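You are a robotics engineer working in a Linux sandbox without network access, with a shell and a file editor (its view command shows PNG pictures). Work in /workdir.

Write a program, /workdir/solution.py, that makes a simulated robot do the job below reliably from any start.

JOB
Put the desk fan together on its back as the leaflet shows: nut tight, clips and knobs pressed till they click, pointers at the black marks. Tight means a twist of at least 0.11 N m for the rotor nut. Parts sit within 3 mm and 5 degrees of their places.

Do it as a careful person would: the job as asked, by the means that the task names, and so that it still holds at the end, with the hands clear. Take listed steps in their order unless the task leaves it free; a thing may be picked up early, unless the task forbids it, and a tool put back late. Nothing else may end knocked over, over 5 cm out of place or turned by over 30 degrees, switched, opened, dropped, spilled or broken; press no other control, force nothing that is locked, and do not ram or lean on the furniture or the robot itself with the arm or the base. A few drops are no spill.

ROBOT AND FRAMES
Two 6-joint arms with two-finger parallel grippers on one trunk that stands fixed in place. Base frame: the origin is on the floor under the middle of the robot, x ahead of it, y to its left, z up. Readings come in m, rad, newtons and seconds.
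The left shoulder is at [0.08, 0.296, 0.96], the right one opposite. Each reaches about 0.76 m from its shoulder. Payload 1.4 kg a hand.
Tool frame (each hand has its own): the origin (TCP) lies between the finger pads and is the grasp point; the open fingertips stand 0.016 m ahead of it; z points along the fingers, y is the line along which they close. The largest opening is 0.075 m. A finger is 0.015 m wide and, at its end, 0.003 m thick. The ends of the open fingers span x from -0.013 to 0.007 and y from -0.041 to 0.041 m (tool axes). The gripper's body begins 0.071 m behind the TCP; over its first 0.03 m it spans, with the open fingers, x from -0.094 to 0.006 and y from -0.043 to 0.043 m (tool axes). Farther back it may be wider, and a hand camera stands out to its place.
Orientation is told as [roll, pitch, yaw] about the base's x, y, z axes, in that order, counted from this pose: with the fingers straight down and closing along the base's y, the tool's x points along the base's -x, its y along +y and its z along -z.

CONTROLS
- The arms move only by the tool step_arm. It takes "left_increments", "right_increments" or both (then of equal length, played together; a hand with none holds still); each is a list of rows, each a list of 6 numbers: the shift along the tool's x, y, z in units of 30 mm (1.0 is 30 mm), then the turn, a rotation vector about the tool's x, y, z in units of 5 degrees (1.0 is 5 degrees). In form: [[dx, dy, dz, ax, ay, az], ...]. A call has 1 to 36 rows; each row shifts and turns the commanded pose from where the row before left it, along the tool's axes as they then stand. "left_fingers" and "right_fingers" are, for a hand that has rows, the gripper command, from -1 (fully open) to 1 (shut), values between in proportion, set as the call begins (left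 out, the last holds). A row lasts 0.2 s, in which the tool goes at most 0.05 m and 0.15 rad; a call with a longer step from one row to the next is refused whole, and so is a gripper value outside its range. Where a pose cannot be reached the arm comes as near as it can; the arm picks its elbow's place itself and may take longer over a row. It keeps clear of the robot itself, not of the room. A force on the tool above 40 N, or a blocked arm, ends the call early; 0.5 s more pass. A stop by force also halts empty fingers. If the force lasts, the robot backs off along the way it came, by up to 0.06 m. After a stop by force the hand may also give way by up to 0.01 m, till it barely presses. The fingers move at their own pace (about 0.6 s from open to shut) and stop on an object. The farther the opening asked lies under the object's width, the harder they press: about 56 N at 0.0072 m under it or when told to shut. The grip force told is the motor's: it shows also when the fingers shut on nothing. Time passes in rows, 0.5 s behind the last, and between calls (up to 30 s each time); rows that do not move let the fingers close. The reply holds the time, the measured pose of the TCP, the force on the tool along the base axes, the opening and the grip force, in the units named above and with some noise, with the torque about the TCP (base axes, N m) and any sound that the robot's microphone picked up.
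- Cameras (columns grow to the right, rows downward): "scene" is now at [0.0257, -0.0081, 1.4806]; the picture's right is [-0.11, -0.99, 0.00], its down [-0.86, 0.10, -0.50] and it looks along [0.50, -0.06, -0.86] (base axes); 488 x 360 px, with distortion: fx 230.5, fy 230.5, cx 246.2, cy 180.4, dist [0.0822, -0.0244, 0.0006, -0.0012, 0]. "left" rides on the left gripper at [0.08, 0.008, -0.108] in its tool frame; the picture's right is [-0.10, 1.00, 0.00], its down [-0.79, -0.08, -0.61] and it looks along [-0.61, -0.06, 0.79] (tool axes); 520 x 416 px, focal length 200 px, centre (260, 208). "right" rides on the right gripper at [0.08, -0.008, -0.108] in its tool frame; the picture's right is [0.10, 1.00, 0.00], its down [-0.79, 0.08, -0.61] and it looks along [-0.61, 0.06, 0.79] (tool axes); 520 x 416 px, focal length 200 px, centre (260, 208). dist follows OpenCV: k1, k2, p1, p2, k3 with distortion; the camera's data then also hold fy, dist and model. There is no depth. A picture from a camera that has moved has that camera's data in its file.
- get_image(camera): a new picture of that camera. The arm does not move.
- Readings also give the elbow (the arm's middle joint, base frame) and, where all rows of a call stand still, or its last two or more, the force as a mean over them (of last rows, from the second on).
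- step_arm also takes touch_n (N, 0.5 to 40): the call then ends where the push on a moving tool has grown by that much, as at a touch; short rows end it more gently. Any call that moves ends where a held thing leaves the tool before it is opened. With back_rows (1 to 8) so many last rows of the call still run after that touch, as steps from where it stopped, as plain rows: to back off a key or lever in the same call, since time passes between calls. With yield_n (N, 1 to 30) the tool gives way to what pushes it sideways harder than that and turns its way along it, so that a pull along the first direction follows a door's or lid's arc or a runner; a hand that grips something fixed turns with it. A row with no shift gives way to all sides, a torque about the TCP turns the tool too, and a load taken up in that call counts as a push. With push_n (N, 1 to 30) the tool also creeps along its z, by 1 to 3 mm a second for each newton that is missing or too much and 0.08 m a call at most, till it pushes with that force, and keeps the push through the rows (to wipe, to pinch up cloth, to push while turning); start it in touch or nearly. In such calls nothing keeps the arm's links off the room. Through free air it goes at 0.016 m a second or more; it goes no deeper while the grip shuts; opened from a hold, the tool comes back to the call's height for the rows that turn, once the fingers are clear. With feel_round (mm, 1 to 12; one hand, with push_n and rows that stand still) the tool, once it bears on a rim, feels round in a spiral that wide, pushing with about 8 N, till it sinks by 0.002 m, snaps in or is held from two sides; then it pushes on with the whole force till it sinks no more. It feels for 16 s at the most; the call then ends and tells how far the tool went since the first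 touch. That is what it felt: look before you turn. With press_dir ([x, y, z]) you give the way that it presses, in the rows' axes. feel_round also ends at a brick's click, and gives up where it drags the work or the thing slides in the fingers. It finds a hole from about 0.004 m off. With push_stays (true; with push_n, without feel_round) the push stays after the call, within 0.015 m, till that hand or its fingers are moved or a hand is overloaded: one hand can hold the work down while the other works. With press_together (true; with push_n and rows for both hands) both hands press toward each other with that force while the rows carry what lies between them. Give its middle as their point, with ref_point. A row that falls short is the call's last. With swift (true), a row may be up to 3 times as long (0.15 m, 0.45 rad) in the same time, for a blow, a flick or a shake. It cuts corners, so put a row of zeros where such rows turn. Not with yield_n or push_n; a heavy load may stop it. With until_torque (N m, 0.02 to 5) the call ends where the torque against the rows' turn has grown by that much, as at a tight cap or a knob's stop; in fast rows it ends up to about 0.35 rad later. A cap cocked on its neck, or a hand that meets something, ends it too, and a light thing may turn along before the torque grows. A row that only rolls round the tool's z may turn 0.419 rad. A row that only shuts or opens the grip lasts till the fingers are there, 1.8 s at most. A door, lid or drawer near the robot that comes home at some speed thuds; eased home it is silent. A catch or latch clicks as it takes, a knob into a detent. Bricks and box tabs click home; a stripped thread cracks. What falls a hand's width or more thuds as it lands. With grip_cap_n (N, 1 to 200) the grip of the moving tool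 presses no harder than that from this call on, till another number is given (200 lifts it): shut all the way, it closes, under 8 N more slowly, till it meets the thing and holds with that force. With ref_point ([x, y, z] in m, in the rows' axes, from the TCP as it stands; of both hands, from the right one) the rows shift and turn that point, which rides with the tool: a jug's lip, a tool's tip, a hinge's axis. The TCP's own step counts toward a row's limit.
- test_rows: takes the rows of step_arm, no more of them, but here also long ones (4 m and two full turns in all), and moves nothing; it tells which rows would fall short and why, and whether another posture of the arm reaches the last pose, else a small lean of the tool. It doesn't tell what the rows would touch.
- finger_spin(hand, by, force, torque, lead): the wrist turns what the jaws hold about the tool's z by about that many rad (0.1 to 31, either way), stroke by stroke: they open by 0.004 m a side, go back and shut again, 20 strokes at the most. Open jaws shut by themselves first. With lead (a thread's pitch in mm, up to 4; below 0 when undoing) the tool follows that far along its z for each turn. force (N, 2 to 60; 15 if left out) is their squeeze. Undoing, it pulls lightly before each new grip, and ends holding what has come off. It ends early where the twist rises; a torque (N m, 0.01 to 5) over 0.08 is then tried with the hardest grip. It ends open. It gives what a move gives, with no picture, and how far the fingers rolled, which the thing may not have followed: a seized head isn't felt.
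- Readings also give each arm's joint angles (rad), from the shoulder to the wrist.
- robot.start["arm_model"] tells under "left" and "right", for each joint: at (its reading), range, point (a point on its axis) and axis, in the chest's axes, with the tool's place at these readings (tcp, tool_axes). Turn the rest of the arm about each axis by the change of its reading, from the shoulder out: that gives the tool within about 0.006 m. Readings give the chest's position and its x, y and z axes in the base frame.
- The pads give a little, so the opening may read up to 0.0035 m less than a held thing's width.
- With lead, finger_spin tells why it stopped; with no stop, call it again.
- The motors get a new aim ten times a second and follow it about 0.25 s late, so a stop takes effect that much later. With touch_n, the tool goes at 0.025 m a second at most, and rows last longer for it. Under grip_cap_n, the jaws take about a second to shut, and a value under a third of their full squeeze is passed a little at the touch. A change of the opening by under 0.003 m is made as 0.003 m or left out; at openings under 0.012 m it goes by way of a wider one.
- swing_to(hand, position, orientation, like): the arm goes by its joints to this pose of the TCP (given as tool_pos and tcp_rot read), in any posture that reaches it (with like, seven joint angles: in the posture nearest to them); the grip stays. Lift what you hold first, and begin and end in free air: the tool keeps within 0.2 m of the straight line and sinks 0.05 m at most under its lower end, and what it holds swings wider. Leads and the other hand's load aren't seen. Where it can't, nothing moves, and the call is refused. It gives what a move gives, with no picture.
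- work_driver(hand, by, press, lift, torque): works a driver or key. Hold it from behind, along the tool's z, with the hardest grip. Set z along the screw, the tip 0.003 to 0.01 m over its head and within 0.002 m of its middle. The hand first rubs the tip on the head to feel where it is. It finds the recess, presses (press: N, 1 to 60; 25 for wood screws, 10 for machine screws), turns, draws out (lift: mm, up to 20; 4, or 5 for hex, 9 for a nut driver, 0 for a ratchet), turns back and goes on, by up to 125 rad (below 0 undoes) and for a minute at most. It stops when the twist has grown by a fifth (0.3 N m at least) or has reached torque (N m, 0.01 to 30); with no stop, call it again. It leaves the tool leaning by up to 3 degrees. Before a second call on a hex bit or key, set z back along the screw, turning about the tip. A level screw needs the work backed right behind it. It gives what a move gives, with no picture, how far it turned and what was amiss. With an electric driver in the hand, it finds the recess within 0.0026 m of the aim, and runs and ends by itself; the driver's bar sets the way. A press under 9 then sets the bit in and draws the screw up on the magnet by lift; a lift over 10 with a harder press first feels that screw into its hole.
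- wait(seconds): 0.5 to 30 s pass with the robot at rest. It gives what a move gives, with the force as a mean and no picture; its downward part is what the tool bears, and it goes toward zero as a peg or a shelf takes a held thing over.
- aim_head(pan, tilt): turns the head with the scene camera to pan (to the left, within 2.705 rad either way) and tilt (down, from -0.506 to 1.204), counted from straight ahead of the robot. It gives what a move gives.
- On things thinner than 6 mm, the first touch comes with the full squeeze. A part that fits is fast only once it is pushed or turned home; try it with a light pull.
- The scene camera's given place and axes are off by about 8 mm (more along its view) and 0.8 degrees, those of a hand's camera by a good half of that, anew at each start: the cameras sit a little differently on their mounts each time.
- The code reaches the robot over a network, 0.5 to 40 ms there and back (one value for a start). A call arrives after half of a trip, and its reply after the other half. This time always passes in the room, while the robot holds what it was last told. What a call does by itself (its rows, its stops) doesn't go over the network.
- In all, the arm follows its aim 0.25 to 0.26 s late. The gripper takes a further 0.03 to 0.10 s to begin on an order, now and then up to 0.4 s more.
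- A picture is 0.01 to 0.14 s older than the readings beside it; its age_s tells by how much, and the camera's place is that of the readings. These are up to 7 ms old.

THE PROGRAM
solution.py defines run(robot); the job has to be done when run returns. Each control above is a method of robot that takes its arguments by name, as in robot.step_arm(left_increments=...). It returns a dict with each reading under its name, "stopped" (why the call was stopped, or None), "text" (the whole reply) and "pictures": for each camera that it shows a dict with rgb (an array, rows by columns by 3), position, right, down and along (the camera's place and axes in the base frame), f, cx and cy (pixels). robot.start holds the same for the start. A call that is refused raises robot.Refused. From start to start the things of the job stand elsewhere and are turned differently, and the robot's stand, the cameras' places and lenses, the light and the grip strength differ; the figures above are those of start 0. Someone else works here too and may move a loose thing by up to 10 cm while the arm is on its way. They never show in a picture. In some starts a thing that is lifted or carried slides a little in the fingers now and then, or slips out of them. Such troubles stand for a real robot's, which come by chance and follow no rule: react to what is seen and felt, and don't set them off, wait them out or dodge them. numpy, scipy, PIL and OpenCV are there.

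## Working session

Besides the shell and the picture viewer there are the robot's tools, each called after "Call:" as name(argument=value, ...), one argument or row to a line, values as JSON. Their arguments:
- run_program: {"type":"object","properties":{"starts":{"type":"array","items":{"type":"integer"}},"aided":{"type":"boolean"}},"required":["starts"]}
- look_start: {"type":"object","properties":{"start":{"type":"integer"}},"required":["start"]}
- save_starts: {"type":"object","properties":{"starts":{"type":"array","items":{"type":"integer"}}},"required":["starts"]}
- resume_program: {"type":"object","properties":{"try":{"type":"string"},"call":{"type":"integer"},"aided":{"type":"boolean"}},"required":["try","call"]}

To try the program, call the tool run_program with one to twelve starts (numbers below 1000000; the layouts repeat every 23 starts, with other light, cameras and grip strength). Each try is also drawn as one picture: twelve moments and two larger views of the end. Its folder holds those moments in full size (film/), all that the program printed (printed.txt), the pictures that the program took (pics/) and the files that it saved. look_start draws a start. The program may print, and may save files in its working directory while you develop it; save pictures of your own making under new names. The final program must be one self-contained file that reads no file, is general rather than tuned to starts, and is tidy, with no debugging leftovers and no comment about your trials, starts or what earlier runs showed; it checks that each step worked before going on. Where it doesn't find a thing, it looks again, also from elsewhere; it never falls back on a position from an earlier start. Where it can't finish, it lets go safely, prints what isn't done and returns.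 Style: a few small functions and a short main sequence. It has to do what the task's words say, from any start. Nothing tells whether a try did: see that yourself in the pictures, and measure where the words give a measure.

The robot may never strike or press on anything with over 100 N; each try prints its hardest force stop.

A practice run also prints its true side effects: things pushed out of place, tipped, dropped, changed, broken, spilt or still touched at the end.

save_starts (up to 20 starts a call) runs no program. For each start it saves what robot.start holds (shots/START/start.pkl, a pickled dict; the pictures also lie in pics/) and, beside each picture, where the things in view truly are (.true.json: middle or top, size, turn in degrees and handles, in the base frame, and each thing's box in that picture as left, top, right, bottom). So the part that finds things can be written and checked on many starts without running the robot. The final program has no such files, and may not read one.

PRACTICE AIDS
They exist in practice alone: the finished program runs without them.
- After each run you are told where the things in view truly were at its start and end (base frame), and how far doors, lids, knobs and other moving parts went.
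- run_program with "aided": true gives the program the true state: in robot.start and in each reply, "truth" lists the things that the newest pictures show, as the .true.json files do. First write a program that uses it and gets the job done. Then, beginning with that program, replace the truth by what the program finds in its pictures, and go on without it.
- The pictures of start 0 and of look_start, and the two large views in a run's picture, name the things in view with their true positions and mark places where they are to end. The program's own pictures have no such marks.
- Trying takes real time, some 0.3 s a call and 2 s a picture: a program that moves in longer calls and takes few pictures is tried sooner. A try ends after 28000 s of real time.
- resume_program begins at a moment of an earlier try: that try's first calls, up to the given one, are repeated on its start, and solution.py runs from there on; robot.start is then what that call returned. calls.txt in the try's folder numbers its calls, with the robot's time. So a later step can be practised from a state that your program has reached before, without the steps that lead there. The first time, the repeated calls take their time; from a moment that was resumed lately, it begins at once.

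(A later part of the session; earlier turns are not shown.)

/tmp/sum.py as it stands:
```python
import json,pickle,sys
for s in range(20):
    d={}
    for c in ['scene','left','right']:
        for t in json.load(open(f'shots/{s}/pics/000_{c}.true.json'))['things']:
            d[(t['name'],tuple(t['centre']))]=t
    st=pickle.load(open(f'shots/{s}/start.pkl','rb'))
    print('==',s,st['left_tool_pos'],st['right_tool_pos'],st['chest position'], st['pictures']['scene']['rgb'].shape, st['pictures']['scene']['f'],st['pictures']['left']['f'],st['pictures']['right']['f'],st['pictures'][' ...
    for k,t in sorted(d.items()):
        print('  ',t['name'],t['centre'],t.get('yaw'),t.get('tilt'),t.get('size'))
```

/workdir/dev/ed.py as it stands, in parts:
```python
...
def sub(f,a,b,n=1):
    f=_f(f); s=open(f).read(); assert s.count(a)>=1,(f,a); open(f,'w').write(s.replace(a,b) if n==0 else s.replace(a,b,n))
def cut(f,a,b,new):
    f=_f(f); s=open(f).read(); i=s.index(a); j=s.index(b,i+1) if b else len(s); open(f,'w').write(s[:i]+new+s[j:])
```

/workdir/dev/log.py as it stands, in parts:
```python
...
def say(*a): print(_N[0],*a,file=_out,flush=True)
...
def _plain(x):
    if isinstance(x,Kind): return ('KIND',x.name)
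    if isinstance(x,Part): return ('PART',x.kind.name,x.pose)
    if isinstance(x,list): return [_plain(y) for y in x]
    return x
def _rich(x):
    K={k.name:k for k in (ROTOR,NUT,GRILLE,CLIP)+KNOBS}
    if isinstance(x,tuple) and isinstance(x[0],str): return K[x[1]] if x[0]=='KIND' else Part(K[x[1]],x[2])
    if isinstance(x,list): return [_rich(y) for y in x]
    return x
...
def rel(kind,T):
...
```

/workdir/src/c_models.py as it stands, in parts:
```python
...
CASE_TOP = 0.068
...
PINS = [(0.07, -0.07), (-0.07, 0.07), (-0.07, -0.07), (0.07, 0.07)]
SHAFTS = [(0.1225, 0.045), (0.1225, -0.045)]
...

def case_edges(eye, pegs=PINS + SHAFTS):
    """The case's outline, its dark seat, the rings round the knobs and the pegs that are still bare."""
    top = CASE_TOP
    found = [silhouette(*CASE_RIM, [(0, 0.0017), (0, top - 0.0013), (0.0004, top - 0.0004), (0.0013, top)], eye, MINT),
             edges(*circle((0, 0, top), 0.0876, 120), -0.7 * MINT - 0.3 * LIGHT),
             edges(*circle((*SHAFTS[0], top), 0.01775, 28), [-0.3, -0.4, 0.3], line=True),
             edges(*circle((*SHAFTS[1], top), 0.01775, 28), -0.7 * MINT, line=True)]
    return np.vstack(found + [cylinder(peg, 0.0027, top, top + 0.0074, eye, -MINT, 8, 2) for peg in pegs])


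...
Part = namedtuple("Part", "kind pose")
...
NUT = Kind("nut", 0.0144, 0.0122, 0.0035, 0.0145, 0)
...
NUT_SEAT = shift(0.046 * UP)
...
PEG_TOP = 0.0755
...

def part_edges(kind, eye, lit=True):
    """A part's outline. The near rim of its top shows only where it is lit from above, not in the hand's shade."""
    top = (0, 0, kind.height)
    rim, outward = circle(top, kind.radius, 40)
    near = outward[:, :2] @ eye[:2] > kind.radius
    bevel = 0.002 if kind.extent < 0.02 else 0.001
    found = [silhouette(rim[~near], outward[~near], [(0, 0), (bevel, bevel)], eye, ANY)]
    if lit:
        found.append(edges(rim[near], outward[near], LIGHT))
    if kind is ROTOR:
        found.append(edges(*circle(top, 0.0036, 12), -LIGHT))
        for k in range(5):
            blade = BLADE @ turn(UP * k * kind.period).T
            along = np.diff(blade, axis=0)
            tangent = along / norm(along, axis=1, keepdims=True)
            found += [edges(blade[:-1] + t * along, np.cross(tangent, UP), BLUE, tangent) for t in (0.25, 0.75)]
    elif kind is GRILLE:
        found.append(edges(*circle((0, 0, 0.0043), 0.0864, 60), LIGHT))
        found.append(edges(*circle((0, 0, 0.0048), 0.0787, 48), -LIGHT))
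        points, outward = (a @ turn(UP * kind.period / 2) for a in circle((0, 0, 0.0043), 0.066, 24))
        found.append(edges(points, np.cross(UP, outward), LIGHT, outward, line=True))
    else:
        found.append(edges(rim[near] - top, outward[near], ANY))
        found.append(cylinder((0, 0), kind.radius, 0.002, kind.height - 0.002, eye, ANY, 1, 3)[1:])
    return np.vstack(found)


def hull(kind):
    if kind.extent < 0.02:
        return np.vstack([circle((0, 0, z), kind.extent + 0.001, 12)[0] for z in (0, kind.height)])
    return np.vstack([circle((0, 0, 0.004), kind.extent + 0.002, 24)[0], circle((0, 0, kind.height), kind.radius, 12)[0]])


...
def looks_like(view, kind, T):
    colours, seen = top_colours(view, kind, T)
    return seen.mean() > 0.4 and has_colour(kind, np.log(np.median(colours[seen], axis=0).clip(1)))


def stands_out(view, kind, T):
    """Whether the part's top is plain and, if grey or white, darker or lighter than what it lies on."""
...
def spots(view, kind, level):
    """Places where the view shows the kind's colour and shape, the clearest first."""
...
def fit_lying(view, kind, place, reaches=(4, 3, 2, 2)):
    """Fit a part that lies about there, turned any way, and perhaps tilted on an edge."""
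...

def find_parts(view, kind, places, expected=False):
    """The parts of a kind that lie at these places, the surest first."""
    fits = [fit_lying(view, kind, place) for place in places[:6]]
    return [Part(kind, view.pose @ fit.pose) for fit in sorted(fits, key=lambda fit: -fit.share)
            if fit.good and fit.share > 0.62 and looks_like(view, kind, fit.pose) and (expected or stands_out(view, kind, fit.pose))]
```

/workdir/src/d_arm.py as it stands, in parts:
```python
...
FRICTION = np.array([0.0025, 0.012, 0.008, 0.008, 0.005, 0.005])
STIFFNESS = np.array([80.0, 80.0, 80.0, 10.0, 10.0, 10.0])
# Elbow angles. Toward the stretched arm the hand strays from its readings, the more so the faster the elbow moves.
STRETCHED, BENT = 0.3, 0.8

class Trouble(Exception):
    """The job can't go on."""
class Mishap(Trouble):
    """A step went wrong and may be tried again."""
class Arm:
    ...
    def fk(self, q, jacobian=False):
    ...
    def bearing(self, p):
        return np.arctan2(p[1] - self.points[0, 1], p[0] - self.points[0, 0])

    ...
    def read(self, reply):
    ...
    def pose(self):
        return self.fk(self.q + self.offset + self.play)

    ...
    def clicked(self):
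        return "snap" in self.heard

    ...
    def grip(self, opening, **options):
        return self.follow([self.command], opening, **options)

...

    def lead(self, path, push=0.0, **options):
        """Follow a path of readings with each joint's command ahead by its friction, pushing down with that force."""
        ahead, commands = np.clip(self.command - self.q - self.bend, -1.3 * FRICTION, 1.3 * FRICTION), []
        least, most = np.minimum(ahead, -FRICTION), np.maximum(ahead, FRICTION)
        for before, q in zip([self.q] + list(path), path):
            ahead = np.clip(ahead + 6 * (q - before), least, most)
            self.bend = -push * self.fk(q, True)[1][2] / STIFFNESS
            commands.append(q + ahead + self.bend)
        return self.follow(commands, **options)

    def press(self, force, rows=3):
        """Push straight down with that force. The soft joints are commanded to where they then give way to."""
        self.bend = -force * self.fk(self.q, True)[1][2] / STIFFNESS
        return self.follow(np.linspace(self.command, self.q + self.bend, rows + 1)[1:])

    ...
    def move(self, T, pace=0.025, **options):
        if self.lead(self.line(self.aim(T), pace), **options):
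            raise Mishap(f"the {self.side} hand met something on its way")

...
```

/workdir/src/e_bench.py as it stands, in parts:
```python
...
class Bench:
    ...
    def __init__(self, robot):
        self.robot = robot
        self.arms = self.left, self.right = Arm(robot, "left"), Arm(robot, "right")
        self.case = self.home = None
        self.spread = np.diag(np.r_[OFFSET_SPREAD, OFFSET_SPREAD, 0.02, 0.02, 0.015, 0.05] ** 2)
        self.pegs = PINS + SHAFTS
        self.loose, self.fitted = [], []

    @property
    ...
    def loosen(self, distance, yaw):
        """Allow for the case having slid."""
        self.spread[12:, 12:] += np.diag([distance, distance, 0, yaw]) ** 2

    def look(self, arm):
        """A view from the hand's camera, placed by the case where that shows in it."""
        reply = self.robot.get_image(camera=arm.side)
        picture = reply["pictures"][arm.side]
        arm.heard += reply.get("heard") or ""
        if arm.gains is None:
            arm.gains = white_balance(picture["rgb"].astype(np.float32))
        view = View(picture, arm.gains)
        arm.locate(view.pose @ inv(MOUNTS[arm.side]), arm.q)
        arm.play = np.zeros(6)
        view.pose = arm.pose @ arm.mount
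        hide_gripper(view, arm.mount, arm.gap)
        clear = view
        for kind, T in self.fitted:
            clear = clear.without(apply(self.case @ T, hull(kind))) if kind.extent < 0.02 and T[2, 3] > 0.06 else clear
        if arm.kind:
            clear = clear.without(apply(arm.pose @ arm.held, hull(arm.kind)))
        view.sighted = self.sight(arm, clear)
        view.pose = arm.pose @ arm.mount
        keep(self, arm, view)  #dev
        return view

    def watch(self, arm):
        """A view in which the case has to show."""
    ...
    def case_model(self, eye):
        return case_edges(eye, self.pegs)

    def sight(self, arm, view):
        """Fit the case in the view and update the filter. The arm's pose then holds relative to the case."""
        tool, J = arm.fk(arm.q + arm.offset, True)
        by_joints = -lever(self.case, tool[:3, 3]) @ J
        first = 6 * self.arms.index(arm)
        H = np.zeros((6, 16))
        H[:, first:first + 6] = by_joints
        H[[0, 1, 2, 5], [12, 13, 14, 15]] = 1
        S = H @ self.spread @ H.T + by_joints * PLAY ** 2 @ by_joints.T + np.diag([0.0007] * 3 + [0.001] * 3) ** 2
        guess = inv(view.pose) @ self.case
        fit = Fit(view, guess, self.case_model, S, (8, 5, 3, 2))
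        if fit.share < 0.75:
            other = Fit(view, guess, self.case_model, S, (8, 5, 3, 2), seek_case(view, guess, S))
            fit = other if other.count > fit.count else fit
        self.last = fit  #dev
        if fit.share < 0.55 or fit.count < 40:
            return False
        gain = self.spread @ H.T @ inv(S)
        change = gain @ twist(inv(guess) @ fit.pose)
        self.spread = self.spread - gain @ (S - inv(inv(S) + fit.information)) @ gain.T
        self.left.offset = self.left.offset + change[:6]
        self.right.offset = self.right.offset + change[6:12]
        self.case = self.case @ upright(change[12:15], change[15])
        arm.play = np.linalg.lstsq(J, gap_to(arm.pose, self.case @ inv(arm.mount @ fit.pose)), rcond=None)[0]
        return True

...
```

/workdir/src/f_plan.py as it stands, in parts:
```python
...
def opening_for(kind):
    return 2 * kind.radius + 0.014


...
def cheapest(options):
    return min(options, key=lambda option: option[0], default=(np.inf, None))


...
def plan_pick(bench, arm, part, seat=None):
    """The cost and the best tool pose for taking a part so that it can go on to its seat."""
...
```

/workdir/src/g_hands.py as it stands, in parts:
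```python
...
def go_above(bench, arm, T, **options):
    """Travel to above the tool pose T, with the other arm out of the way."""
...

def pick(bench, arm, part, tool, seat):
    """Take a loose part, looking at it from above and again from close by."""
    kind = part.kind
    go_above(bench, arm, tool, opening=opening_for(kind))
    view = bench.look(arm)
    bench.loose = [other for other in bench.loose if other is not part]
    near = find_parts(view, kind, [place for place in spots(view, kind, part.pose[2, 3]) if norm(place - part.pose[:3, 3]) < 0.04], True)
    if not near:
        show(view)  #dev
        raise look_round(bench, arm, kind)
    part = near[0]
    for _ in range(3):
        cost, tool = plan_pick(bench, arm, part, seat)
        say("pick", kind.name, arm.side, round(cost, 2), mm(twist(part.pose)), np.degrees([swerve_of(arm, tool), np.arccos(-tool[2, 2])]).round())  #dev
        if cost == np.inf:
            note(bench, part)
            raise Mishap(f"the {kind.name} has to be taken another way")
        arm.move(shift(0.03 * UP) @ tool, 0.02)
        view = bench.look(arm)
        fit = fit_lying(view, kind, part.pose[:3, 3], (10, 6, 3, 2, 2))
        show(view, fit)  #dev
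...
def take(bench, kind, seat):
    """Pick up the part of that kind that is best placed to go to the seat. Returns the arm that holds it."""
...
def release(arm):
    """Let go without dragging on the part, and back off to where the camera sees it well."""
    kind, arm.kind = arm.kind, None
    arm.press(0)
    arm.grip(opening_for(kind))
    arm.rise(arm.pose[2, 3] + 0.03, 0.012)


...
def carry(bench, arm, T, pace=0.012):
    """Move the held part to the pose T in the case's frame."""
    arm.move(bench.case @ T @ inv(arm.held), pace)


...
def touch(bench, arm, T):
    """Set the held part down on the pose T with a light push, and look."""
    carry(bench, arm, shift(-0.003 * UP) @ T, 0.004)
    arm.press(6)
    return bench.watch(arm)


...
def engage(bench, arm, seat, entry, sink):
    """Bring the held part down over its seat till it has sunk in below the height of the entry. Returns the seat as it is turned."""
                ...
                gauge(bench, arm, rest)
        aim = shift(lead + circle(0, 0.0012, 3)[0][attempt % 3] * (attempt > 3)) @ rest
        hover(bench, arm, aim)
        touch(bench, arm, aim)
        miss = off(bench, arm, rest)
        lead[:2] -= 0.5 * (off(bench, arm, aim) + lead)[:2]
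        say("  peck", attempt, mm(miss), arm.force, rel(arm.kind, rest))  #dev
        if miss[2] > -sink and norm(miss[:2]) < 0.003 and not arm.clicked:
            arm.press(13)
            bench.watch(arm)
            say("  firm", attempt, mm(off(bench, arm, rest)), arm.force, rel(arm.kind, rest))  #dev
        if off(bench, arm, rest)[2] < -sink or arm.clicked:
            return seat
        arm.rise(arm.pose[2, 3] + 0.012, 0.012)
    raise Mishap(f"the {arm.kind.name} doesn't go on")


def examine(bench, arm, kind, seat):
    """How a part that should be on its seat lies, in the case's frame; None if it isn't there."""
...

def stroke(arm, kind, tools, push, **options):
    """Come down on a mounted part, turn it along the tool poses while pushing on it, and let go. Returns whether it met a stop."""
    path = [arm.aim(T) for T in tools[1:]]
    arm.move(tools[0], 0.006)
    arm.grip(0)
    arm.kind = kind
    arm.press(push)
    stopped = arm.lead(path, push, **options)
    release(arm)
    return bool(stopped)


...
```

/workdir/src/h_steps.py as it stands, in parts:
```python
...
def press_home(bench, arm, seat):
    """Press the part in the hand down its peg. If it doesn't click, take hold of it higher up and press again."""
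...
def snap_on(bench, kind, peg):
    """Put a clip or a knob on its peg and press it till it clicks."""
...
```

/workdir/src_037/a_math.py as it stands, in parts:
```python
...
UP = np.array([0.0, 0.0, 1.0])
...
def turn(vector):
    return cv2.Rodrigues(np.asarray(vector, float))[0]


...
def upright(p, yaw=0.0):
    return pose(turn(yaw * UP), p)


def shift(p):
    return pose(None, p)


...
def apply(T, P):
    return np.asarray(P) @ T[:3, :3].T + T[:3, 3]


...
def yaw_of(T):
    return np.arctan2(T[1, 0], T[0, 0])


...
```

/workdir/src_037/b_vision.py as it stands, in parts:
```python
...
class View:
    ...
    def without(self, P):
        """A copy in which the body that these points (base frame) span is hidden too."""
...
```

```bash
cd /workdir && cat src/h_*.py; cat dev/build.sh; cat dev/full.py; cat dev/ed.py; cat dev/sum.py; ls dev
```

```text
def locate_case(bench):
    """Find the case with the head's camera, turning the head if need be."""
    for pan, tilt in ((0, 0.85), (0, 1.0), (0.3, 0.85), (-0.3, 0.85)):
        bench.robot.aim_head(pan=pan, tilt=tilt)
        if bench.find_case():
            return
    raise Trouble("the case isn't to be seen")


def survey(bench):
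    """Find the case and the parts, and learn where the cameras and the arms truly are."""
    for arm in bench.arms:
        arm.swing(arm.aim(over(bench, arm, *PARKED)))
    locate_case(bench)
    for arm in bench.arms[::-1]:
        calibrated, sightings = False, 0
        for lookout in LOOKOUTS:
            go_above(bench, arm, over(bench, arm, *lookout), opening=0.075)
            calibrated = calibrated or bench.calibrate(arm)
            before, view = bench.case, bench.look(arm)
            bench.loose = [Part(kind, bench.case @ inv(before) @ T) for kind, T in bench.loose]
            note_parts(bench, view, KINDS)
            sightings += view.sighted
            say(" survey", arm.side, calibrated, view.sighted, bench.last.count, round(bench.last.share, 2), mm(twist(bench.case)))  #dev
            if calibrated and sightings >= 2 and lookout is not LOOKOUTS[1]:
                break
        else:
            raise Mishap(f"the {arm.side} camera doesn't show the case")
    bench.home = bench.case
    say(" loose", *["%s %s" % (part.kind.name, mm(twist(part.pose))[[0, 1, 2, 3, 4]].round().astype(int)) for part in bench.loose])  #dev


def pull_case(bench):
    """Bring the case near enough for the wrist to turn freely over the fan's shaft."""
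    drag_case(bench, upright(bench.home[:3, 3] + [-0.085, -0.005, 0]))


def turn_case(bench):
    """Turn the case so that its knob shafts are in the left arm's reach, with all pegs over the board."""
    drag_case(bench, upright(bench.home[:3, 3] + [-0.044, 0.01, 0], np.pi / 2))


def lay_in(bench, kind, seat, entry):
    """Put on a part that sits by its own weight."""
    arm = take(bench, kind, seat)
    seat = engage(bench, arm, seat, entry, 0.004)
    if entry > seat[2, 3] + 0.01:
        touch(bench, arm, seat)
    release(arm)
    bench.loosen(0.002, 0.02)
    found = examine(bench, arm, kind, seat)
    if found is None:
        raise Mishap(f"the {kind.name} isn't on its seat")
    if norm((found - seat)[:3, 3]) > 0.003 or norm(found[:2, 2]) > 0.05:
        note(bench, Part(kind, bench.case @ found))
        raise Mishap(f"the {kind.name} doesn't sit flat")
    bench.fitted.append(Part(kind, seat))


def fit_rotor(bench):
    pull_case(bench)
    lay_in(bench, ROTOR, ROTOR_SEAT, THREAD_TOP)


def start_nut(bench):
    """Set the nut on the thread and give it its first turn."""
    arm = take(bench, NUT, NUT_SEAT)
    engage(bench, arm, NUT_SEAT, THREAD_TOP, 0.0012)
    axis = shift((arm.pose @ arm.held)[:3, 3])
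    tools = [axis @ upright((0, 0, 0), -yaw) @ inv(axis) @ arm.pose for yaw in np.arange(0.08, 1.3, 0.08)]
    bench.fitted.append(Part(NUT, NUT_SEAT))
    arm.lead([arm.q] + [arm.aim(T) for T in takewhile(lambda T: easy(arm, T), tools)], 6, until_torque=0.16)
    release(arm)


def fit_nut(bench):
    """Screw the nut down stroke by stroke. Pushing on it keeps the case from turning along.

    A stroke that ends by torque is followed by a short one without that limit. If the whole case then turns, the nut is tight.
    """
    pull_case(bench)
    if bench.fitted[-1].kind is not NUT:
        start_nut(bench)
    middle = shift(0.0025 * UP) @ NUT_SEAT
    home = (bench.case @ middle)[:3, 3]
    arm, tilt, headings = plan_turning(bench, NUT, home, 3.2)
    grips = [grip_pose(NUT, heading, tilt) for heading in headings]
    say("turning", arm.side, len(grips), np.degrees(tilt))  #dev
    if norm(arm.pose[:2, 3] - home[:2]) > 0.03:
        go_above(bench, arm, shift(home) @ grips[len(grips) // 2], opening=opening_for(NUT))
    stopped = proved = False
    for _ in range(int(60 / (headings[0] - headings[-1]))):
        first = len(grips) // 2 if stopped or proved else 0
        for grip in (grips[len(grips) // 2], grips[first]):
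            arm.move(shift(home + 0.025 * UP) @ grip)
        bench.loosen(0.004, 0.1)
        yaw = yaw_of(bench.case)
        found = examine(bench, arm, NUT, middle)
        if found is None:
            raise Mishap("the nut isn't to be seen on the thread")
        if proved and wrap(yaw_of(bench.case) - yaw) < -0.08:
            if found[2, 3] > NUT_SEAT[2, 3] + 0.002:
                raise Trouble("the nut is stuck on the thread")
            return
        drift = (bench.case @ middle)[:3, 3] - home
        if stopped:
            stroke(arm, NUT, [shift(home + drift) @ grip for grip in grips[first:first + 3]], 10)
            stopped, proved = False, True
        else:
            tools = [shift(home + drift * share) @ grip for share, grip in zip(np.linspace(1, 0, len(grips) - first), grips[first:])]
            stopped, proved = stroke(arm, NUT, tools, 15, until_torque=0.16), False
    raise Mishap("the nut doesn't get tight")


def fit_grille(bench):
    turn_case(bench)
    lay_in(bench, GRILLE, GRILLE_SEAT, CASE_TOP)


def press_home(bench, arm, seat):
    """Press the part in the hand down its peg. If it doesn't click, take hold of it higher up and press again."""
    kind = arm.kind
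    for attempt in range(3):
        if attempt:
            carry(bench, arm, shift(0.003 * UP) @ seat, 0.006)
            arm.grip(0)
            arm.kind = kind
        for force in (14, 19, 23, 27):
            if not arm.clicked:
                arm.press(force)
        say("  pressed", arm.heard, arm.force, rel(kind, seat))  #dev
        release(arm)
        bench.loosen(0.002, 0.02)
        if arm.clicked:
            return
        if examine(bench, arm, kind, seat) is None:
            raise Mishap(f"the {kind.name} has come off its peg")
    note(bench, Part(kind, bench.case @ seat))
    raise Mishap(f"the {kind.name} doesn't click")


def snap_on(bench, kind, peg):
    """Put a clip or a knob on its peg and press it till it clicks."""
    seat = shift((*peg, CASE_TOP))
    if not (bench.left.clicked or bench.right.clicked):
        arm = take(bench, kind, seat)
        press_home(bench, arm, engage(bench, arm, seat, PEG_TOP, 0.003))
    bench.pegs.remove(peg)
    bench.fitted.append(Part(kind, seat))


def point_knob(bench, kind, shaft):
    """Turn a knob till its pointer is at the mark, along the case's x axis. Pushing on it keeps the case from turning along."""
    seat = shift((*shaft, CASE_TOP))
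    arm, tilt, headings = plan_turning(bench, kind, (bench.case @ seat)[:3, 3], 1.7)
    middle, span = np.mean(headings), headings[0] - headings[-1]
    for attempt in range(8):
        above = shift((bench.case @ seat)[:3, 3] + 0.03 * UP)
        if norm((arm.pose - above)[:2, 3]) > 0.03:
            go_above(bench, arm, above @ grip_pose(kind, middle, tilt), opening=opening_for(kind))
        arm.move(above @ grip_pose(kind, middle, tilt))
        found = examine(bench, arm, kind, seat)
        if found is None:
            raise Mishap(f"the {kind.name}'s pointer isn't to be seen")
        error = yaw_of(found)
        say("  pointer", np.degrees(error).round(1))  #dev
        if abs(error) < np.radians(2):
            return
        arc = np.linspace(0.5, -0.5, int(min(abs(error), span) / 0.1) + 3) * np.clip(error, -span, span)
        arm.move(above @ grip_pose(kind, middle + arc[0], tilt))
        bench.watch(arm)
        stroke(arm, kind, [shift((bench.case @ seat)[:3, 3]) @ grip_pose(kind, middle + yaw, tilt) for yaw in arc], 13)
        bench.loosen(0.002, 0.02)
    raise Mishap(f"the {kind.name}'s pointer doesn't stay at the mark")


def recover(bench):
    """Empty the hands, lift them, and make sure of where the case is."""
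    arm = max(bench.arms, key=lambda arm: arm.pose[0, 3])
    empty(bench, arm)
    arm.press(0)
    arm.grip(max(arm.gap, 0.044))
    lift(bench, arm)
    if not bench.look(arm).sighted:
        go_above(bench, arm, over(bench, arm, *LOOKOUTS[1]))
        if not bench.look(arm).sighted:
            park(bench, arm)
            locate_case(bench)


def persist(bench, step, *args):
    """Do a step, and try again after a mishap."""
    bench.left.heard = bench.right.heard = ""
    for attempt in range(7):
        try:
            if attempt:
                recover(bench)
            return step(bench, *args)
        except Mishap as mishap:
            print(f"Trying again: {mishap}.")
            say("MISHAP", mishap)  #dev
    raise Trouble("it failed too often")


def withdraw(bench):
    """Set down what is still held, and take both hands clear."""
    for arm in bench.arms:
        try:
            empty(bench, arm)
            park(bench, arm)
        except (Trouble, bench.robot.Refused) as trouble:
            print(f"The {arm.side} hand stays where it is: {trouble}.")


STEPS = [("survey", survey), ("rotor", fit_rotor), ("nut", fit_nut), ("grille", fit_grille),
         *((f"clip {i + 1}", snap_on, CLIP, pin) for i, pin in enumerate(PINS)),
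         ("blue knob", snap_on, BLUE_KNOB, SHAFTS[0]), ("blue pointer", point_knob, BLUE_KNOB, SHAFTS[0]),
         ("orange knob", snap_on, ORANGE_KNOB, SHAFTS[1]), ("orange pointer", point_knob, ORANGE_KNOB, SHAFTS[1])]


def run(robot):
    bench = Bench(robot)
    for i, (name, *step) in enumerate(STEPS):
        try:
            persist(bench, *step)
        except (Trouble, robot.Refused) as trouble:
            print(f"Stopped at the {name}: {trouble}. Not done: {', '.join(step[0] for step in STEPS[max(i, 1):])}.")
            break
    else:
        print("The fan is put together.")
    withdraw(bench)
#!/bin/bash
# usage: build.sh [experiment file [checkpoint file]]; without arguments: the final program
cd /workdir
if [ -z "$1" ]; then cat src/*.py | grep -v '#dev$' > solution.py; else cat src/*.py dev/log.py "$1" > solution.py; fi
if [ -n "$2" ]; then echo "STATE='$(base64 -w0 $2)'" >> solution.py; fi
python -c "import ast;ast.parse(open('/workdir/solution.py').read())"
def run(robot):
    robot=Logged(robot); first=0
    if 'STATE' in globals():
        bench=restore(robot); first=bench.step
    else: bench=Bench(robot)
    for i,(name,*step) in list(enumerate(STEPS))[first:]:
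        bench.step=i; checkpoint(bench); say('=====',name)
        try: persist(bench,*step)
        except (Trouble,robot.Refused) as trouble:
            print('STOPPED at',name,trouble); say('GAVE UP',trouble); break
    else: print('done')
    withdraw(bench)
    if _T[0]:
        robot.aim_head(pan=0,tilt=0.85); robot.get_image(camera='scene')
        say('FINAL',*['%s:%s'%(k.name[:2],rel(k,T)[5:]) for k,T in [(ROTOR,ROTOR_SEAT),(NUT,NUT_SEAT),(GRILLE,GRILLE_SEAT)]+[(CLIP,shift((*p,CASE_TOP))) for p in PINS]+[(k,shift((*p,CASE_TOP))) for k,p in zip(KNOBS,SHAFTS)]])
import glob
def _f(k): return glob.glob('/workdir/src/%s_*.py'%k)[0] if len(k)==1 else k
def sub(f,a,b,n=1):
    f=_f(f); s=open(f).read(); assert s.count(a)>=1,(f,a); open(f,'w').write(s.replace(a,b) if n==0 else s.replace(a,b,n))
def cut(f,a,b,new):
    f=_f(f); s=open(f).read(); i=s.index(a); j=s.index(b,i+1) if b else len(s); open(f,'w').write(s[:i]+new+s[j:])
import sys,glob,re
n=int(sys.argv[1]) if len(sys.argv)>1 else 1
for run in sorted(glob.glob('/workdir/runs/*'))[-n:]:
    try: lines=open(run+'/dbg.txt').read().split('\n')
    except Exception as e: print(run,e); continue
    out=[]
    for l in lines:
        w=l.split()
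        if len(w)<2: continue
        if w[1]=='=====': out.append('|'+w[2][:2]+(w[3] if w[2]=='clip' else '')+'@'+w[0])
        elif w[1]=='peck': out[-1]+='.'
        elif w[1]=='firm': out[-1]+='f'
        elif w[1]=='gauge': out[-1]+='g'
        elif w[1]=='drag': out[-1]+='d'
        elif w[1]=='pointer': out[-1]+='p'
        elif w[1]=='search': out[-1]+='s'
        elif w[1]=='MISHAP': out.append('[%s %s]'%(w[0],' '.join(w[2:]).replace('the ','')))
        elif w[1]=='GAVE': out.append('**'+l+'**')
        elif w[1]=='STOPPED' and 'torque' not in l: out.append('{%s %s}'%(w[0],l.split('):')[-1].split(';')[0][:50]))
        elif w[1]=='HEARD' and w[2]!='snap': out.append('<%s %s>'%(w[0],' '.join(w[2:])))
        elif w[1]=='FINAL': out.append('\n    '+re.sub(r'\[ *','[',re.sub(r'  +',' ',l)))
    print(run.split('/')[-1],' '.join(out))
above.py
base.py
build.sh
cal1.py
cal2.py
cal3.py
casefit.py
drift.py
e1.py
e10.py
e11.py
e12.py
e13.py
e14.py
e15.py
e16.py
e17.py
e18.py
e2.py
e3.py
e4.py
e5.py
e6.py
e7.py
e8.py
e9.py
ed.py
env.py
fing1.py
fing2.py
fing3.py
frame.py
full.py
learn.py
learn2.py
log.py
mk.py
mont.py
ov.py
plays.py
pv.py
rd.py
size.py
stiff.py
sum.py
t1.py
t2.py
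t3.py
t4.py
t5.py
t6.py
t7.py
t8.py
tl.py
vis.py
```

```bash
cd /workdir && cat dev/log.py; cat dev/tl.py; cat dev/pv.py; cat dev/ov.py; cat dev/env.py; cat dev/above.py; cp -r src src_038; df -h /workdir | tail -1; du -sh runs
```

```text
import pickle,base64,zlib
_out=open('dbg.txt','w')
np.set_printoptions(linewidth=200,suppress=True,precision=4)
def say(*a): print(_N[0],*a,file=_out,flush=True)
def mm(x): return np.r_[np.asarray(x)[:3]*1000,np.degrees(np.asarray(x)[3:])].round(1)
def AT(x,y,z,h,t): return pose(attitude(np.radians(h),np.radians(t)),(x,y,z))
_N=[0]; _T=[None]
class Logged:
    def __init__(s,robot):
        s._r=robot; s.start=robot.start; s.Refused=robot.Refused; s._f=open('log.pkl','wb')
        pickle.dump(('start',{},robot.start,None),s._f)
    def __getattr__(s,name):
        f=getattr(s._r,name)
        def g(*a,**k):
            r=f(*a,**k); _N[0]+=1
            pickle.dump((name,k,r,None),s._f); s._f.flush()
            if r.get('truth'): _T[0]=r['truth']
            if r.get('stopped'): say('STOPPED',r['stopped'])
            if r.get('heard'): say('HEARD',r['heard'])
            return r
        return g
def true(name):
    c=[x for x in _T[0] or [] if 'case' in x['name']]
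    W=upright(np.r_[c[0]['centre'][:2],0.748],np.radians(c[0]['yaw']+90))@shift([-0.025,0,0]) if c else np.eye(4)
    for x in _T[0] or []:
        if name in x['name'] and 'centre' in x: say('   TRUE',x['name'],x['centre'],'yaw',x['yaw'],'tilt',x.get('tilt'),x.get('foot_top_z'),'rel',(apply(inv(W),x['centre'])*1000).round(1))
def _plain(x):
    if isinstance(x,Kind): return ('KIND',x.name)
    if isinstance(x,Part): return ('PART',x.kind.name,x.pose)
    if isinstance(x,list): return [_plain(y) for y in x]
    return x
def _rich(x):
    K={k.name:k for k in (ROTOR,NUT,GRILLE,CLIP)+KNOBS}
    if isinstance(x,tuple) and isinstance(x[0],str): return K[x[1]] if x[0]=='KIND' else Part(K[x[1]],x[2])
    if isinstance(x,list): return [_rich(y) for y in x]
    return x
def checkpoint(b):
    st=[{k:_plain(v) for k,v in o.__dict__.items() if k not in('robot','arms','left','right','last','reply')} for o in (b,b.left,b.right)]
    open('ck_%d.pkl'%_N[0],'wb').write(pickle.dumps((_N[0],st)))
def restore(robot):
    _N[0],st=pickle.loads(base64.b64decode(STATE))
    b=Bench.__new__(Bench); b.arms=b.left,b.right=Arm.__new__(Arm),Arm.__new__(Arm)
    for o,d in zip((b,b.left,b.right),st):
        o.__dict__.update({k:_rich(v) for k,v in d.items()}); o.robot=robot; o.__dict__.setdefault('bend',np.zeros(6))
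    return b
def show(view,*fits):
    S=3; im=cv2.resize((view.image*(0.75+0.25*view.free[...,None])).clip(0,255).astype(np.uint8)[:,:,::-1],None,fx=S,fy=S,interpolation=cv2.INTER_CUBIC)
    for fit in fits:
        X=apply(fit.pose,fit.edges[:,:3])
        for i,p in enumerate(view.project(X)):
            if X[i,2]>0.02 and np.abs(p).max()<2000:
                x,y=np.round((p+0.5)*S-0.5).astype(int).tolist()
                cv2.rectangle(im,(x,y),(x+1,y+1),(0,0,255) if fit.hit[i] else (0,255,255),-1)
    cv2.imwrite('ov_%03d.jpg'%_N[0],im[::-1,::-1],[1,92])
_lk=open('looks.pkl','wb')
def keep(b,arm,view):
    d=dict(view.__dict__); d['image']=view.image.astype(np.float16); d['free']=view.free.astype(np.uint8)
    pickle.dump(dict(n=_N[0],view=d,case=b.case,tool=arm.pose,held=arm.held,kind=arm.kind and arm.kind.name,gap=arm.gap,mount=arm.mount,truth=_T[0],side=arm.side,play=arm.play,offset=arm.offset,q=arm.q,bend=arm.bend,fitted=[(p.kind.name,p.pose) for p in b.fitted]),_lk); _lk.flush()

_NAMES={'rotor':'fan rotor','nut':'rotor nut','grille':'front grille','clip':'grille clip','blue knob':'speed knob','orange knob':'timer knob'}
_HALF={'rotor':0.012,'nut':0.007,'grille':0.010,'clip':0.006,'blue knob':0.008,'orange knob':0.008}
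def rel(kind,T):
    c=[x for x in _T[0] or [] if 'case' in x['name']]
    if not c: return ''
    W=upright(np.r_[c[0]['centre'][:2],0.748],np.radians(c[0]['yaw']+90))@shift([-0.025,0,0])
    P=[((apply(inv(W),x['centre'])-T[:3,3]-_HALF[kind.name]*UP)*1000,x) for x in _T[0] if x['name']==_NAMES[kind.name]]
    if not P: return ''
    p,x=min(P,key=lambda a:norm(a[0]))
    return 'TRUE %s t%d y%d'%(p.round().astype(int),x['tilt'],wrap(x['yaw']-c[0]['yaw'],360))
# usage: tl.py run from to [name]: timeline of calls with poses and the true place of a thing
exec(open('/workdir/dev/env.py').read())
run=sorted(glob.glob('/workdir/runs/%s'%sys.argv[1]))[-1]; a,b=int(sys.argv[2]),int(sys.argv[3]); name=sys.argv[4] if len(sys.argv)>4 else None
first=int(open(run+'/dbg.txt').readline().split()[0])
last=None
for i,(n,k,r,_) in enumerate(load(run+'/log.pkl')):
    i+=first
    if not a<=i<=b: continue
    s=''
    if n=='get_image': s=k['camera']
    else:
        side=k.get('hand') or ('left' if 'left_increments' in k else 'right')
        s='%s %s rot%s gap%.4f F%s'%(side[0],(np.array(r[side+'_tool_pos'])*1000).round().astype(int),np.degrees(r[side+'_tcp_rot']).round().astype(int),r[side+'_finger_gap'],np.round(r[side+'_force']).astype(int))
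    t=[(x['centre'],x['yaw'],x.get('tilt')) for x in r.get('truth') or [] if name and name in x['name'] and 'centre' in x]
    print(i,n[:5],s,r.get('heard') or '',(r.get('stopped') or '')[-60:],t if t and t!=last else ''); last=t or last
# usage: pv.py run cols scale n1 n2 ...: the program's pictures, upright
import sys,cv2,numpy as np,glob
sys.path.insert(0,'/workdir/dev')
from rd import load
run=sorted(glob.glob('/workdir/runs/%s'%sys.argv[1]))[-1]; cols,sc=int(sys.argv[2]),float(sys.argv[3]); ims=[]
first=int(open(run+'/dbg.txt').readline().split()[0]); L=list(load(run+'/log.pkl'))
for n in sys.argv[4:]:
    (c,p),=L[int(n)-first][2]['pictures'].items(); im=np.ascontiguousarray(p['rgb'][:,:,::-1])
    im=cv2.resize(im if c=='scene' else im[::-1,::-1],(int(520*sc),int(416*sc)),interpolation=cv2.INTER_AREA); cv2.putText(im,n,(3,14),0,0.5,(0,255,255),1); ims.append(im)
while len(ims)%cols: ims.append(ims[0]*0)
cv2.imwrite('/workdir/v/a.png',np.vstack([np.hstack(ims[i:i+cols]) for i in range(0,len(ims),cols)]))
import sys,cv2,numpy as np,glob
# usage: ov.py cols scale x0,y0,x1,y1 run n1 n2 ...
cols,sc=int(sys.argv[1]),float(sys.argv[2]); a,b,c,d=map(int,sys.argv[3].split(','))
run=sorted(glob.glob('/workdir/runs/%s*'%sys.argv[4].replace('last','')))[-1]; ims=[]
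for n in sys.argv[5:]:
    im=cv2.resize(cv2.imread(run+'/ov_%03d.jpg'%int(n))[b:d,a:c],None,fx=sc,fy=sc,interpolation=cv2.INTER_AREA); cv2.putText(im,n,(3,14),0,0.5,(0,255,255),1); ims.append(im)
while len(ims)%cols: ims.append(ims[0]*0)
cv2.imwrite('/workdir/v/a.png',np.vstack([np.hstack(ims[i:i+cols]) for i in range(0,len(ims),cols)]))
import sys,glob,pickle,time,json,os
sys.path.insert(0,'/workdir/dev')
from rd import load
for _f in sorted(glob.glob('/workdir/src/*.py')): exec(compile(open(_f).read(),_f,'exec'))
np.set_printoptions(linewidth=200,suppress=True,precision=4)
def draw(view,T,E,S=2,im=None,hit=None,col=(0,0,255)):
    if im is None: im=cv2.resize((view.image*(0.6+0.4*view.free[...,None])).clip(0,255).astype(np.uint8)[:,:,::-1],None,fx=S,fy=S,interpolation=cv2.INTER_CUBIC)
    X=apply(T,E[:,:3])
    for i,p in enumerate(view.project(X)):
        if X[i,2]>0.02 and np.abs(p).max()<2000:
            x,y=np.round((p+0.5)*S-0.5).astype(int).tolist()
            cv2.rectangle(im,(x,y),(x+(S>2),y+(S>2)),col if hit is None or hit[i] else (0,255,255),-1)
    return im
def grid(ims,cols,out='/workdir/v/a.png'):
    H=max(i.shape[0] for i in ims);W=max(i.shape[1] for i in ims)
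    ims=[cv2.copyMakeBorder(np.ascontiguousarray(i),0,H-i.shape[0],0,W-i.shape[1],0) for i in ims]
    while len(ims)%cols: ims.append(np.zeros_like(ims[0]))
    cv2.imwrite(out,np.vstack([np.hstack(ims[i:i+cols]) for i in range(0,len(ims),cols)]))
def mm(x): return np.r_[np.asarray(x)[:3]*1000,np.degrees(np.asarray(x)[3:])].round(1)
def truth(s):
    T={}
    for f in glob.glob(f'/workdir/shots/{s}/pics/*.true.json'):
        t=json.load(open(f))
        for x in (t if isinstance(t,list) else t['things']):
            if 'centre' in x: T[(x['name'],tuple(x['centre']))]=x
    return list(T.values())
def views():
    for n,d,th,W in pickle.load(open('/tmp/views.pkl','rb')):
        v=View.__new__(View); v.__dict__=d; yield n,v,th,W
def say(*a): pass
def show(*a): pass
def keep(*a): pass
KINDS={k.name:k for k in (ROTOR,NUT,GRILLE,CLIP)+KNOBS}
def looks(run):
    for d in load(glob.glob('/workdir/runs/%s*/looks.pkl'%run)[0] if '/' not in run else run+'/looks.pkl'):
        v=View.__new__(View); v.__dict__=d['view']; v.image=v.image.astype(np.float32); v.free=v.free.astype(np.float32); d['view']=v; yield d
# views from above a loose clip: why is it missed?
exec(open('/workdir/dev/env.py').read())
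if not os.path.exists('/tmp/above.pkl'):
    out=[]
    for run in sorted(glob.glob('/workdir/runs/03[2378]*')):
        for d in looks(run):
            c=[x for x in d['truth'] or [] if 'case' in x['name']]
            if d['kind'] or d['n']<22 or d['tool'][2,3]<0.86: continue
            if c:
                W=upright(np.r_[c[0]['centre'][:2],0.748],np.radians(c[0]['yaw']+90))@shift([-0.025,0,0]); M=d['case']@inv(W)
                last=M
            else: M=np.eye(4)
            for x in d['truth']:
                if x['name']=='grille clip' and x['centre'][2]<0.76:
                    p=apply(M,np.array(x['centre'])-0.006*UP)
                    if norm(p[:2]-d['tool'][:2,3])<0.06 and d['gap']<0.047 and d['gap']>0.043:
                        out.append((run[-11:],d['n'],d['view'].__dict__,p,x,bool(c)))
    pickle.dump(out,open('/tmp/above.pkl','wb'))
D=pickle.load(open('/tmp/above.pkl','rb')); bad=[]; ims=[]
for run,n,dd,p,x,ok in D:
    v=View.__new__(View); v.__dict__=dd
    R=0.04 if ok else 0.06
    S=[s for s in spots(v,CLIP,p[2]) if norm(s-p)<R]
    near=find_parts(v,CLIP,S,True)
    lean=near and round(np.degrees(np.arccos(min(1,near[0].pose[2,2]))))
    if not near or abs(lean-x['tilt'])>8:
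        f=fit_lying(v,CLIP,S[0] if S else p)
        px=v.pixels(p+0.005*UP).round().astype(int)
        print(run,n,x['centre'],x['tilt'],'px',px,'spots',len(S),'lean',lean,'fit',f.good,f.count,round(f.share,2),looks_like(v,CLIP,f.pose))
        im=draw(v,f.pose,f.edges,4,hit=f.hit); a,b=(px*4).clip(120,[1960,1544]); ims.append(im[b-120:b+120,a-120:a+120][::-1,::-1])
print(len(D),len(ims)); grid(ims[:28],7)
/dev/vda        252G   15G   67G  19% /
13G	runs
```

```bash
cd /workdir && cat /tmp/cmp.py | head -40; cat > /tmp/edit1.py <<'EOF'
exec(open('/workdir/dev/ed.py').read())
# 1. wrist spared
sub('d','''    def lead(self, path, push=0.0, **options):''','''    def give(self, q, force):
        """How far the soft joints give way to a downward push. A leaning wrist is spared by pushing a little outward too."""
        T, J = self.fk(q, True)
        down, out = np.array([-force * UP, turn(self.bearing(T[:3, 3]) * UP)[:, 0]]) @ J[:3] / STIFFNESS
        return down - out * (down[3] - np.clip(down[3], -WRIST_BEND, WRIST_BEND)) / out[3]

    def lead(self, path, push=0.0, **options):''')
sub('d','self.bend = -push * self.fk(q, True)[1][2] / STIFFNESS','self.bend = self.give(q, push)')
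sub('d','self.bend = -force * self.fk(self.q, True)[1][2] / STIFFNESS','self.bend = self.give(self.q, force)')
sub('d','''Push straight down with''','''Push down with''')
sub('d','''10.0, 10.0, 10.0])
''','''10.0, 10.0, 10.0])
WRIST_BEND = 0.13
''')
# 3. looks from above
cut('c','def find_parts',None,'''def find_parts(view, kind, places, expected=False):
    """The parts of a kind that lie at these places, the surest first. From afar their tilt can't be told."""
    fits = sorted((fit_lying(view, kind, place) for place in places[:6]), key=lambda fit: -fit.share)
    poses = [view.pose @ fit.pose for fit in fits
             if fit.good and fit.share > 0.62 and looks_like(view, kind, fit.pose) and (expected or stands_out(view, kind, fit.pose))]
    return [Part(kind, upright(apply(T, kind.height * UP) - kind.height * UP, yaw_of(T))) for T in poses]
''')
cut('g','def pick(','        cost, tool = plan_pick','''def pick(bench, arm, part, tool, seat):
    """Take a loose part, looking at it first from where the hand doesn't shade it and then from close by."""
    kind = part.kind
    go_above(bench, arm, tool @ shift([0.04, 0, -0.1]), opening=opening_for(kind))
    view = bench.look(arm)
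    bench.loose = [other for other in bench.loose if other is not part]
    near = [place for place in spots(view, kind, part.pose[2, 3]) if norm(place - part.pose[:3, 3]) < 0.04]
    say("  above", len(near), len(find_parts(view, kind, near, True)))  #dev
    part = (find_parts(view, kind, near, True) + [part])[0]
    go_above(bench, arm, tool)
    for _ in range(3):
''')
# 4. the case shifts under a touch
sub('g','''    arm.press(6)
    return bench.watch(arm)''','''    arm.press(6)
    bench.loosen(0.001, 0.01)
    return bench.watch(arm)''')
sub('g','''            arm.press(13)
            bench.watch(arm)''','''            arm.press(13)
            bench.loosen(0.001, 0.01)
            bench.watch(arm)''')
sub('e','fit.share < 0.55 or','fit.share < 0.5 or')
# 2. snap_on
cut('h','def press_home','def point_knob','''def snap_on(bench, kind, peg):
    """Put a clip or a knob on its peg and press it till it clicks."""
    seat = shift((*peg, CASE_TOP))
    arm = next((arm for arm in bench.arms if arm.clicked), None)
    if arm is None and peg not in bench.pegs:
        arm = regrip(bench, kind, seat)
        if arm is None:
            bench.pegs.append(peg)
            bench.fitted.pop()
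    if arm is None:
        arm = take(bench, kind, seat)
        engage(bench, arm, seat, PEG_TOP, 0.003)
    if peg in bench.pegs:
        bench.pegs.remove(peg)
        bench.fitted.append(Part(kind, seat))
    if arm.kind:
        for force in (14, 19, 23, 27):
            if not arm.clicked:
                arm.press(force)
        say("  pressed", arm.heard, arm.force, rel(kind, seat))  #dev
        release(arm)
        bench.loosen(0.003, 0.03)
    if not arm.clicked:
        raise Mishap(f"the {kind.name} doesn't click")


''')
sub('g','''def stroke(''','''def regrip(bench, kind, seat):
    """Take hold of a part that stands on its peg, high enough for the fingers to clear the case. Returns the arm, or None if it is gone."""
    part = Part(kind, bench.case @ shift(0.002 * UP) @ seat)
    cost, tool, arm = cheapest([(*plan_pick(bench, arm, part), arm) for arm in bench.arms])
    if cost == np.inf:
        raise Trouble(f"the {kind.name} on its peg is out of reach")
    held, place = inv(tool) @ part.pose, shift(0.002 * UP) @ seat
    go_above(bench, arm, tool, opening=opening_for(kind))
    bench.watch(arm)
    arm.move(bench.case @ shift(0.03 * UP) @ place @ inv(held))
    if examine(bench, arm, kind, seat) is None:
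        return None
    arm.move(bench.case @ place @ inv(held), 0.006)
    arm.grip(0)
    arm.kind, arm.held = kind, held
    return arm


def stroke(''')
EOF
python /tmp/edit1.py && dev/build.sh dev/full.py && ls runs/038_start31 | grep ck_
```

```text
__name__='x'
exec(open('/tmp/cls.py').read())
old=case_edges
def ring(centre, colour, eye):
    points, outward = circle((*centre, CASE_TOP), 0.01775, 28)
    sight = points - eye
    wide = norm(np.cross(sight, outward), axis=1) / (sight ** 2).sum(1) > W
    return np.vstack([edges(points[~wide], outward[~wide], colour, line=True)] + [edges(points[wide] + 0.00128 * side * outward[wide], side * outward[wide], colour) for side in (1, -1)])
def new(eye,pegs):
    E=old(eye,pegs)
    return np.vstack([E[:232],ring(SHAFTS[0],[-0.5,-0.5,0.1],eye),ring(SHAFTS[1],[0.3,-0.5,-0.5],eye),E[288:]])
D=list(data())
for W in (None,5,6,7):
    sh=[];dd=[]
    for run,n,v,case,pegs,tilt in D:
        g=inv(v.pose)@case
        f=Fit(v,g,lambda e:(new if W else old)(e,pegs),[0.003,0.003,0.003,0.01,0.01,0.01],(8,5,3,2))
        sh.append(f.share); dd.append(mm(twist(inv(g)@f.pose)))
    print(W,np.percentile(sh,[0,3,10,25,50]).round(2),np.std(dd,0).round(2))
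ck_0.pkl
ck_21.pkl
ck_265.pkl
ck_304.pkl
ck_65.pkl
```

```bash
cd /workdir && cat > /tmp/edit2.py <<'EOF'
exec(open('/workdir/dev/ed.py').read())
sub('e','''        self.pegs = PINS + SHAFTS
        self.loose, self.fitted = [], []
''','''        self.loose, self.on_pegs, self.nut_on = [], {}, False
''')
sub('e','''        for kind, T in self.fitted:
            clear = clear.without(apply(self.case @ T, hull(kind))) if kind.extent < 0.02 and T[2, 3] > 0.06 else clear
''','''        for peg, kind in self.on_pegs.items():
            clear = clear.without(apply(self.case @ seat_on(peg), hull(kind)))
''')
sub('e','case_edges(eye, self.pegs)','case_edges(eye, [peg for peg in PINS + SHAFTS if peg not in self.on_pegs])')
sub('c','def case_edges(eye, pegs=PINS + SHAFTS):','def case_edges(eye, pegs=()):')
sub('c','''def part_edges(''','''def seat_on(peg):
    return shift((*peg, CASE_TOP))


def part_edges(''')
sub('h','''    bench.fitted.append(Part(kind, seat))


def fit_rotor''','''

def fit_rotor''')
sub('h','bench.fitted.append(Part(NUT, NUT_SEAT))','bench.nut_on = True')
sub('h','if bench.fitted[-1].kind is not NUT:','if not bench.nut_on:')
sub('h','seat = shift((*shaft, CASE_TOP))','seat = seat_on(shaft)')
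cut('h','def snap_on','def point_knob','''def press_home(bench, arm):
    """Press the part in the hand down its peg, harder and harder till it clicks, and let go."""
    name = arm.kind.name
    for force in (14, 19, 23, 27):
        if not arm.clicked:
            arm.press(force)
    say("  pressed", arm.heard, arm.force)  #dev
    release(arm)
    bench.loosen(0.003, 0.03)
    if not arm.clicked:
        raise Mishap(f"the {name} doesn't click")


def snap_on(bench, kind, peg):
    """Put a clip or a knob on its peg and press it home. After a mishap it may stand there already, or have clicked."""
    if not (bench.left.clicked or bench.right.clicked):
        arm = regrip(bench, kind, seat_on(peg)) if peg in bench.on_pegs else None
        if arm is None:
            bench.on_pegs.pop(peg, None)
            arm = take(bench, kind, seat_on(peg))
            engage(bench, arm, seat_on(peg), PEG_TOP, 0.003)
        bench.on_pegs[peg] = kind
        press_home(bench, arm)
    bench.on_pegs[peg] = kind


''')
cut('g','def regrip','def stroke(','''def regrip(bench, kind, seat):
    """Take hold of a part that stands on its peg, a little higher than usual. Returns the arm, or None if the part is gone."""
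    raised = shift(0.002 * UP) @ seat
    cost, tool, arm = cheapest((*plan_pick(bench, arm, Part(kind, bench.case @ raised)), arm) for arm in bench.arms)
    if cost == np.inf:
        raise Trouble(f"the {kind.name} on its peg is out of reach")
    arm.held = inv(tool) @ bench.case @ raised
    go_above(bench, arm, tool, opening=opening_for(kind))
    bench.watch(arm)
    carry(bench, arm, shift(0.03 * UP) @ seat)
    if examine(bench, arm, kind, seat) is None:
        return None
    carry(bench, arm, raised, 0.006)
    arm.grip(0)
    arm.kind = kind
    return arm


''')
sub('/workdir/dev/log.py',",fitted=[(p.kind.name,p.pose) for p in b.fitted]",",pegs=list(b.on_pegs)")
sub('/workdir/dev/log.py',"    if isinstance(x,list): return [_plain(y) for y in x]\n","    if isinstance(x,list): return [_plain(y) for y in x]\n    if isinstance(x,dict): return {k:_plain(y) for k,y in x.items()}\n")
sub('/workdir/dev/log.py',"    if isinstance(x,list): return [_rich(y) for y in x]\n","    if isinstance(x,list): return [_rich(y) for y in x]\n    if isinstance(x,dict): return {k:_rich(y) for k,y in x.items()}\n")
sub('/workdir/dev/log.py',"    return b\n","    b.__dict__.setdefault('on_pegs',{}); b.__dict__.setdefault('nut_on',True)\n    return b\n")
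EOF
python /tmp/edit2.py && grep -n "case_edges\|fitted\|\.pegs" src/*.py; dev/build.sh dev/full.py runs/038_start31/ck_304.pkl; sed -n 30,50p src/h_steps.py
```

```text
src/c_models.py:61:def case_edges(eye, pegs=()):
src/c_models.py:79:    E = case_edges(inv(guess)[:3, 3])[:232:2]
src/e_bench.py:74:        return case_edges(eye, [peg for peg in PINS + SHAFTS if peg not in self.on_pegs])
            raise Mishap(f"the {arm.side} camera doesn't show the case")
    bench.home = bench.case
    say(" loose", *["%s %s" % (part.kind.name, mm(twist(part.pose))[[0, 1, 2, 3, 4]].round().astype(int)) for part in bench.loose])  #dev


def pull_case(bench):
    """Bring the case near enough for the wrist to turn freely over the fan's shaft."""
    drag_case(bench, upright(bench.home[:3, 3] + [-0.085, -0.005, 0]))


def turn_case(bench):
    """Turn the case so that its knob shafts are in the left arm's reach, with all pegs over the board."""
    drag_case(bench, upright(bench.home[:3, 3] + [-0.044, 0.01, 0], np.pi / 2))


def lay_in(bench, kind, seat, entry):
    """Put on a part that sits by its own weight."""
    arm = take(bench, kind, seat)
    seat = engage(bench, arm, seat, entry, 0.004)
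    if entry > seat[2, 3] + 0.01:
        touch(bench, arm, seat)
```

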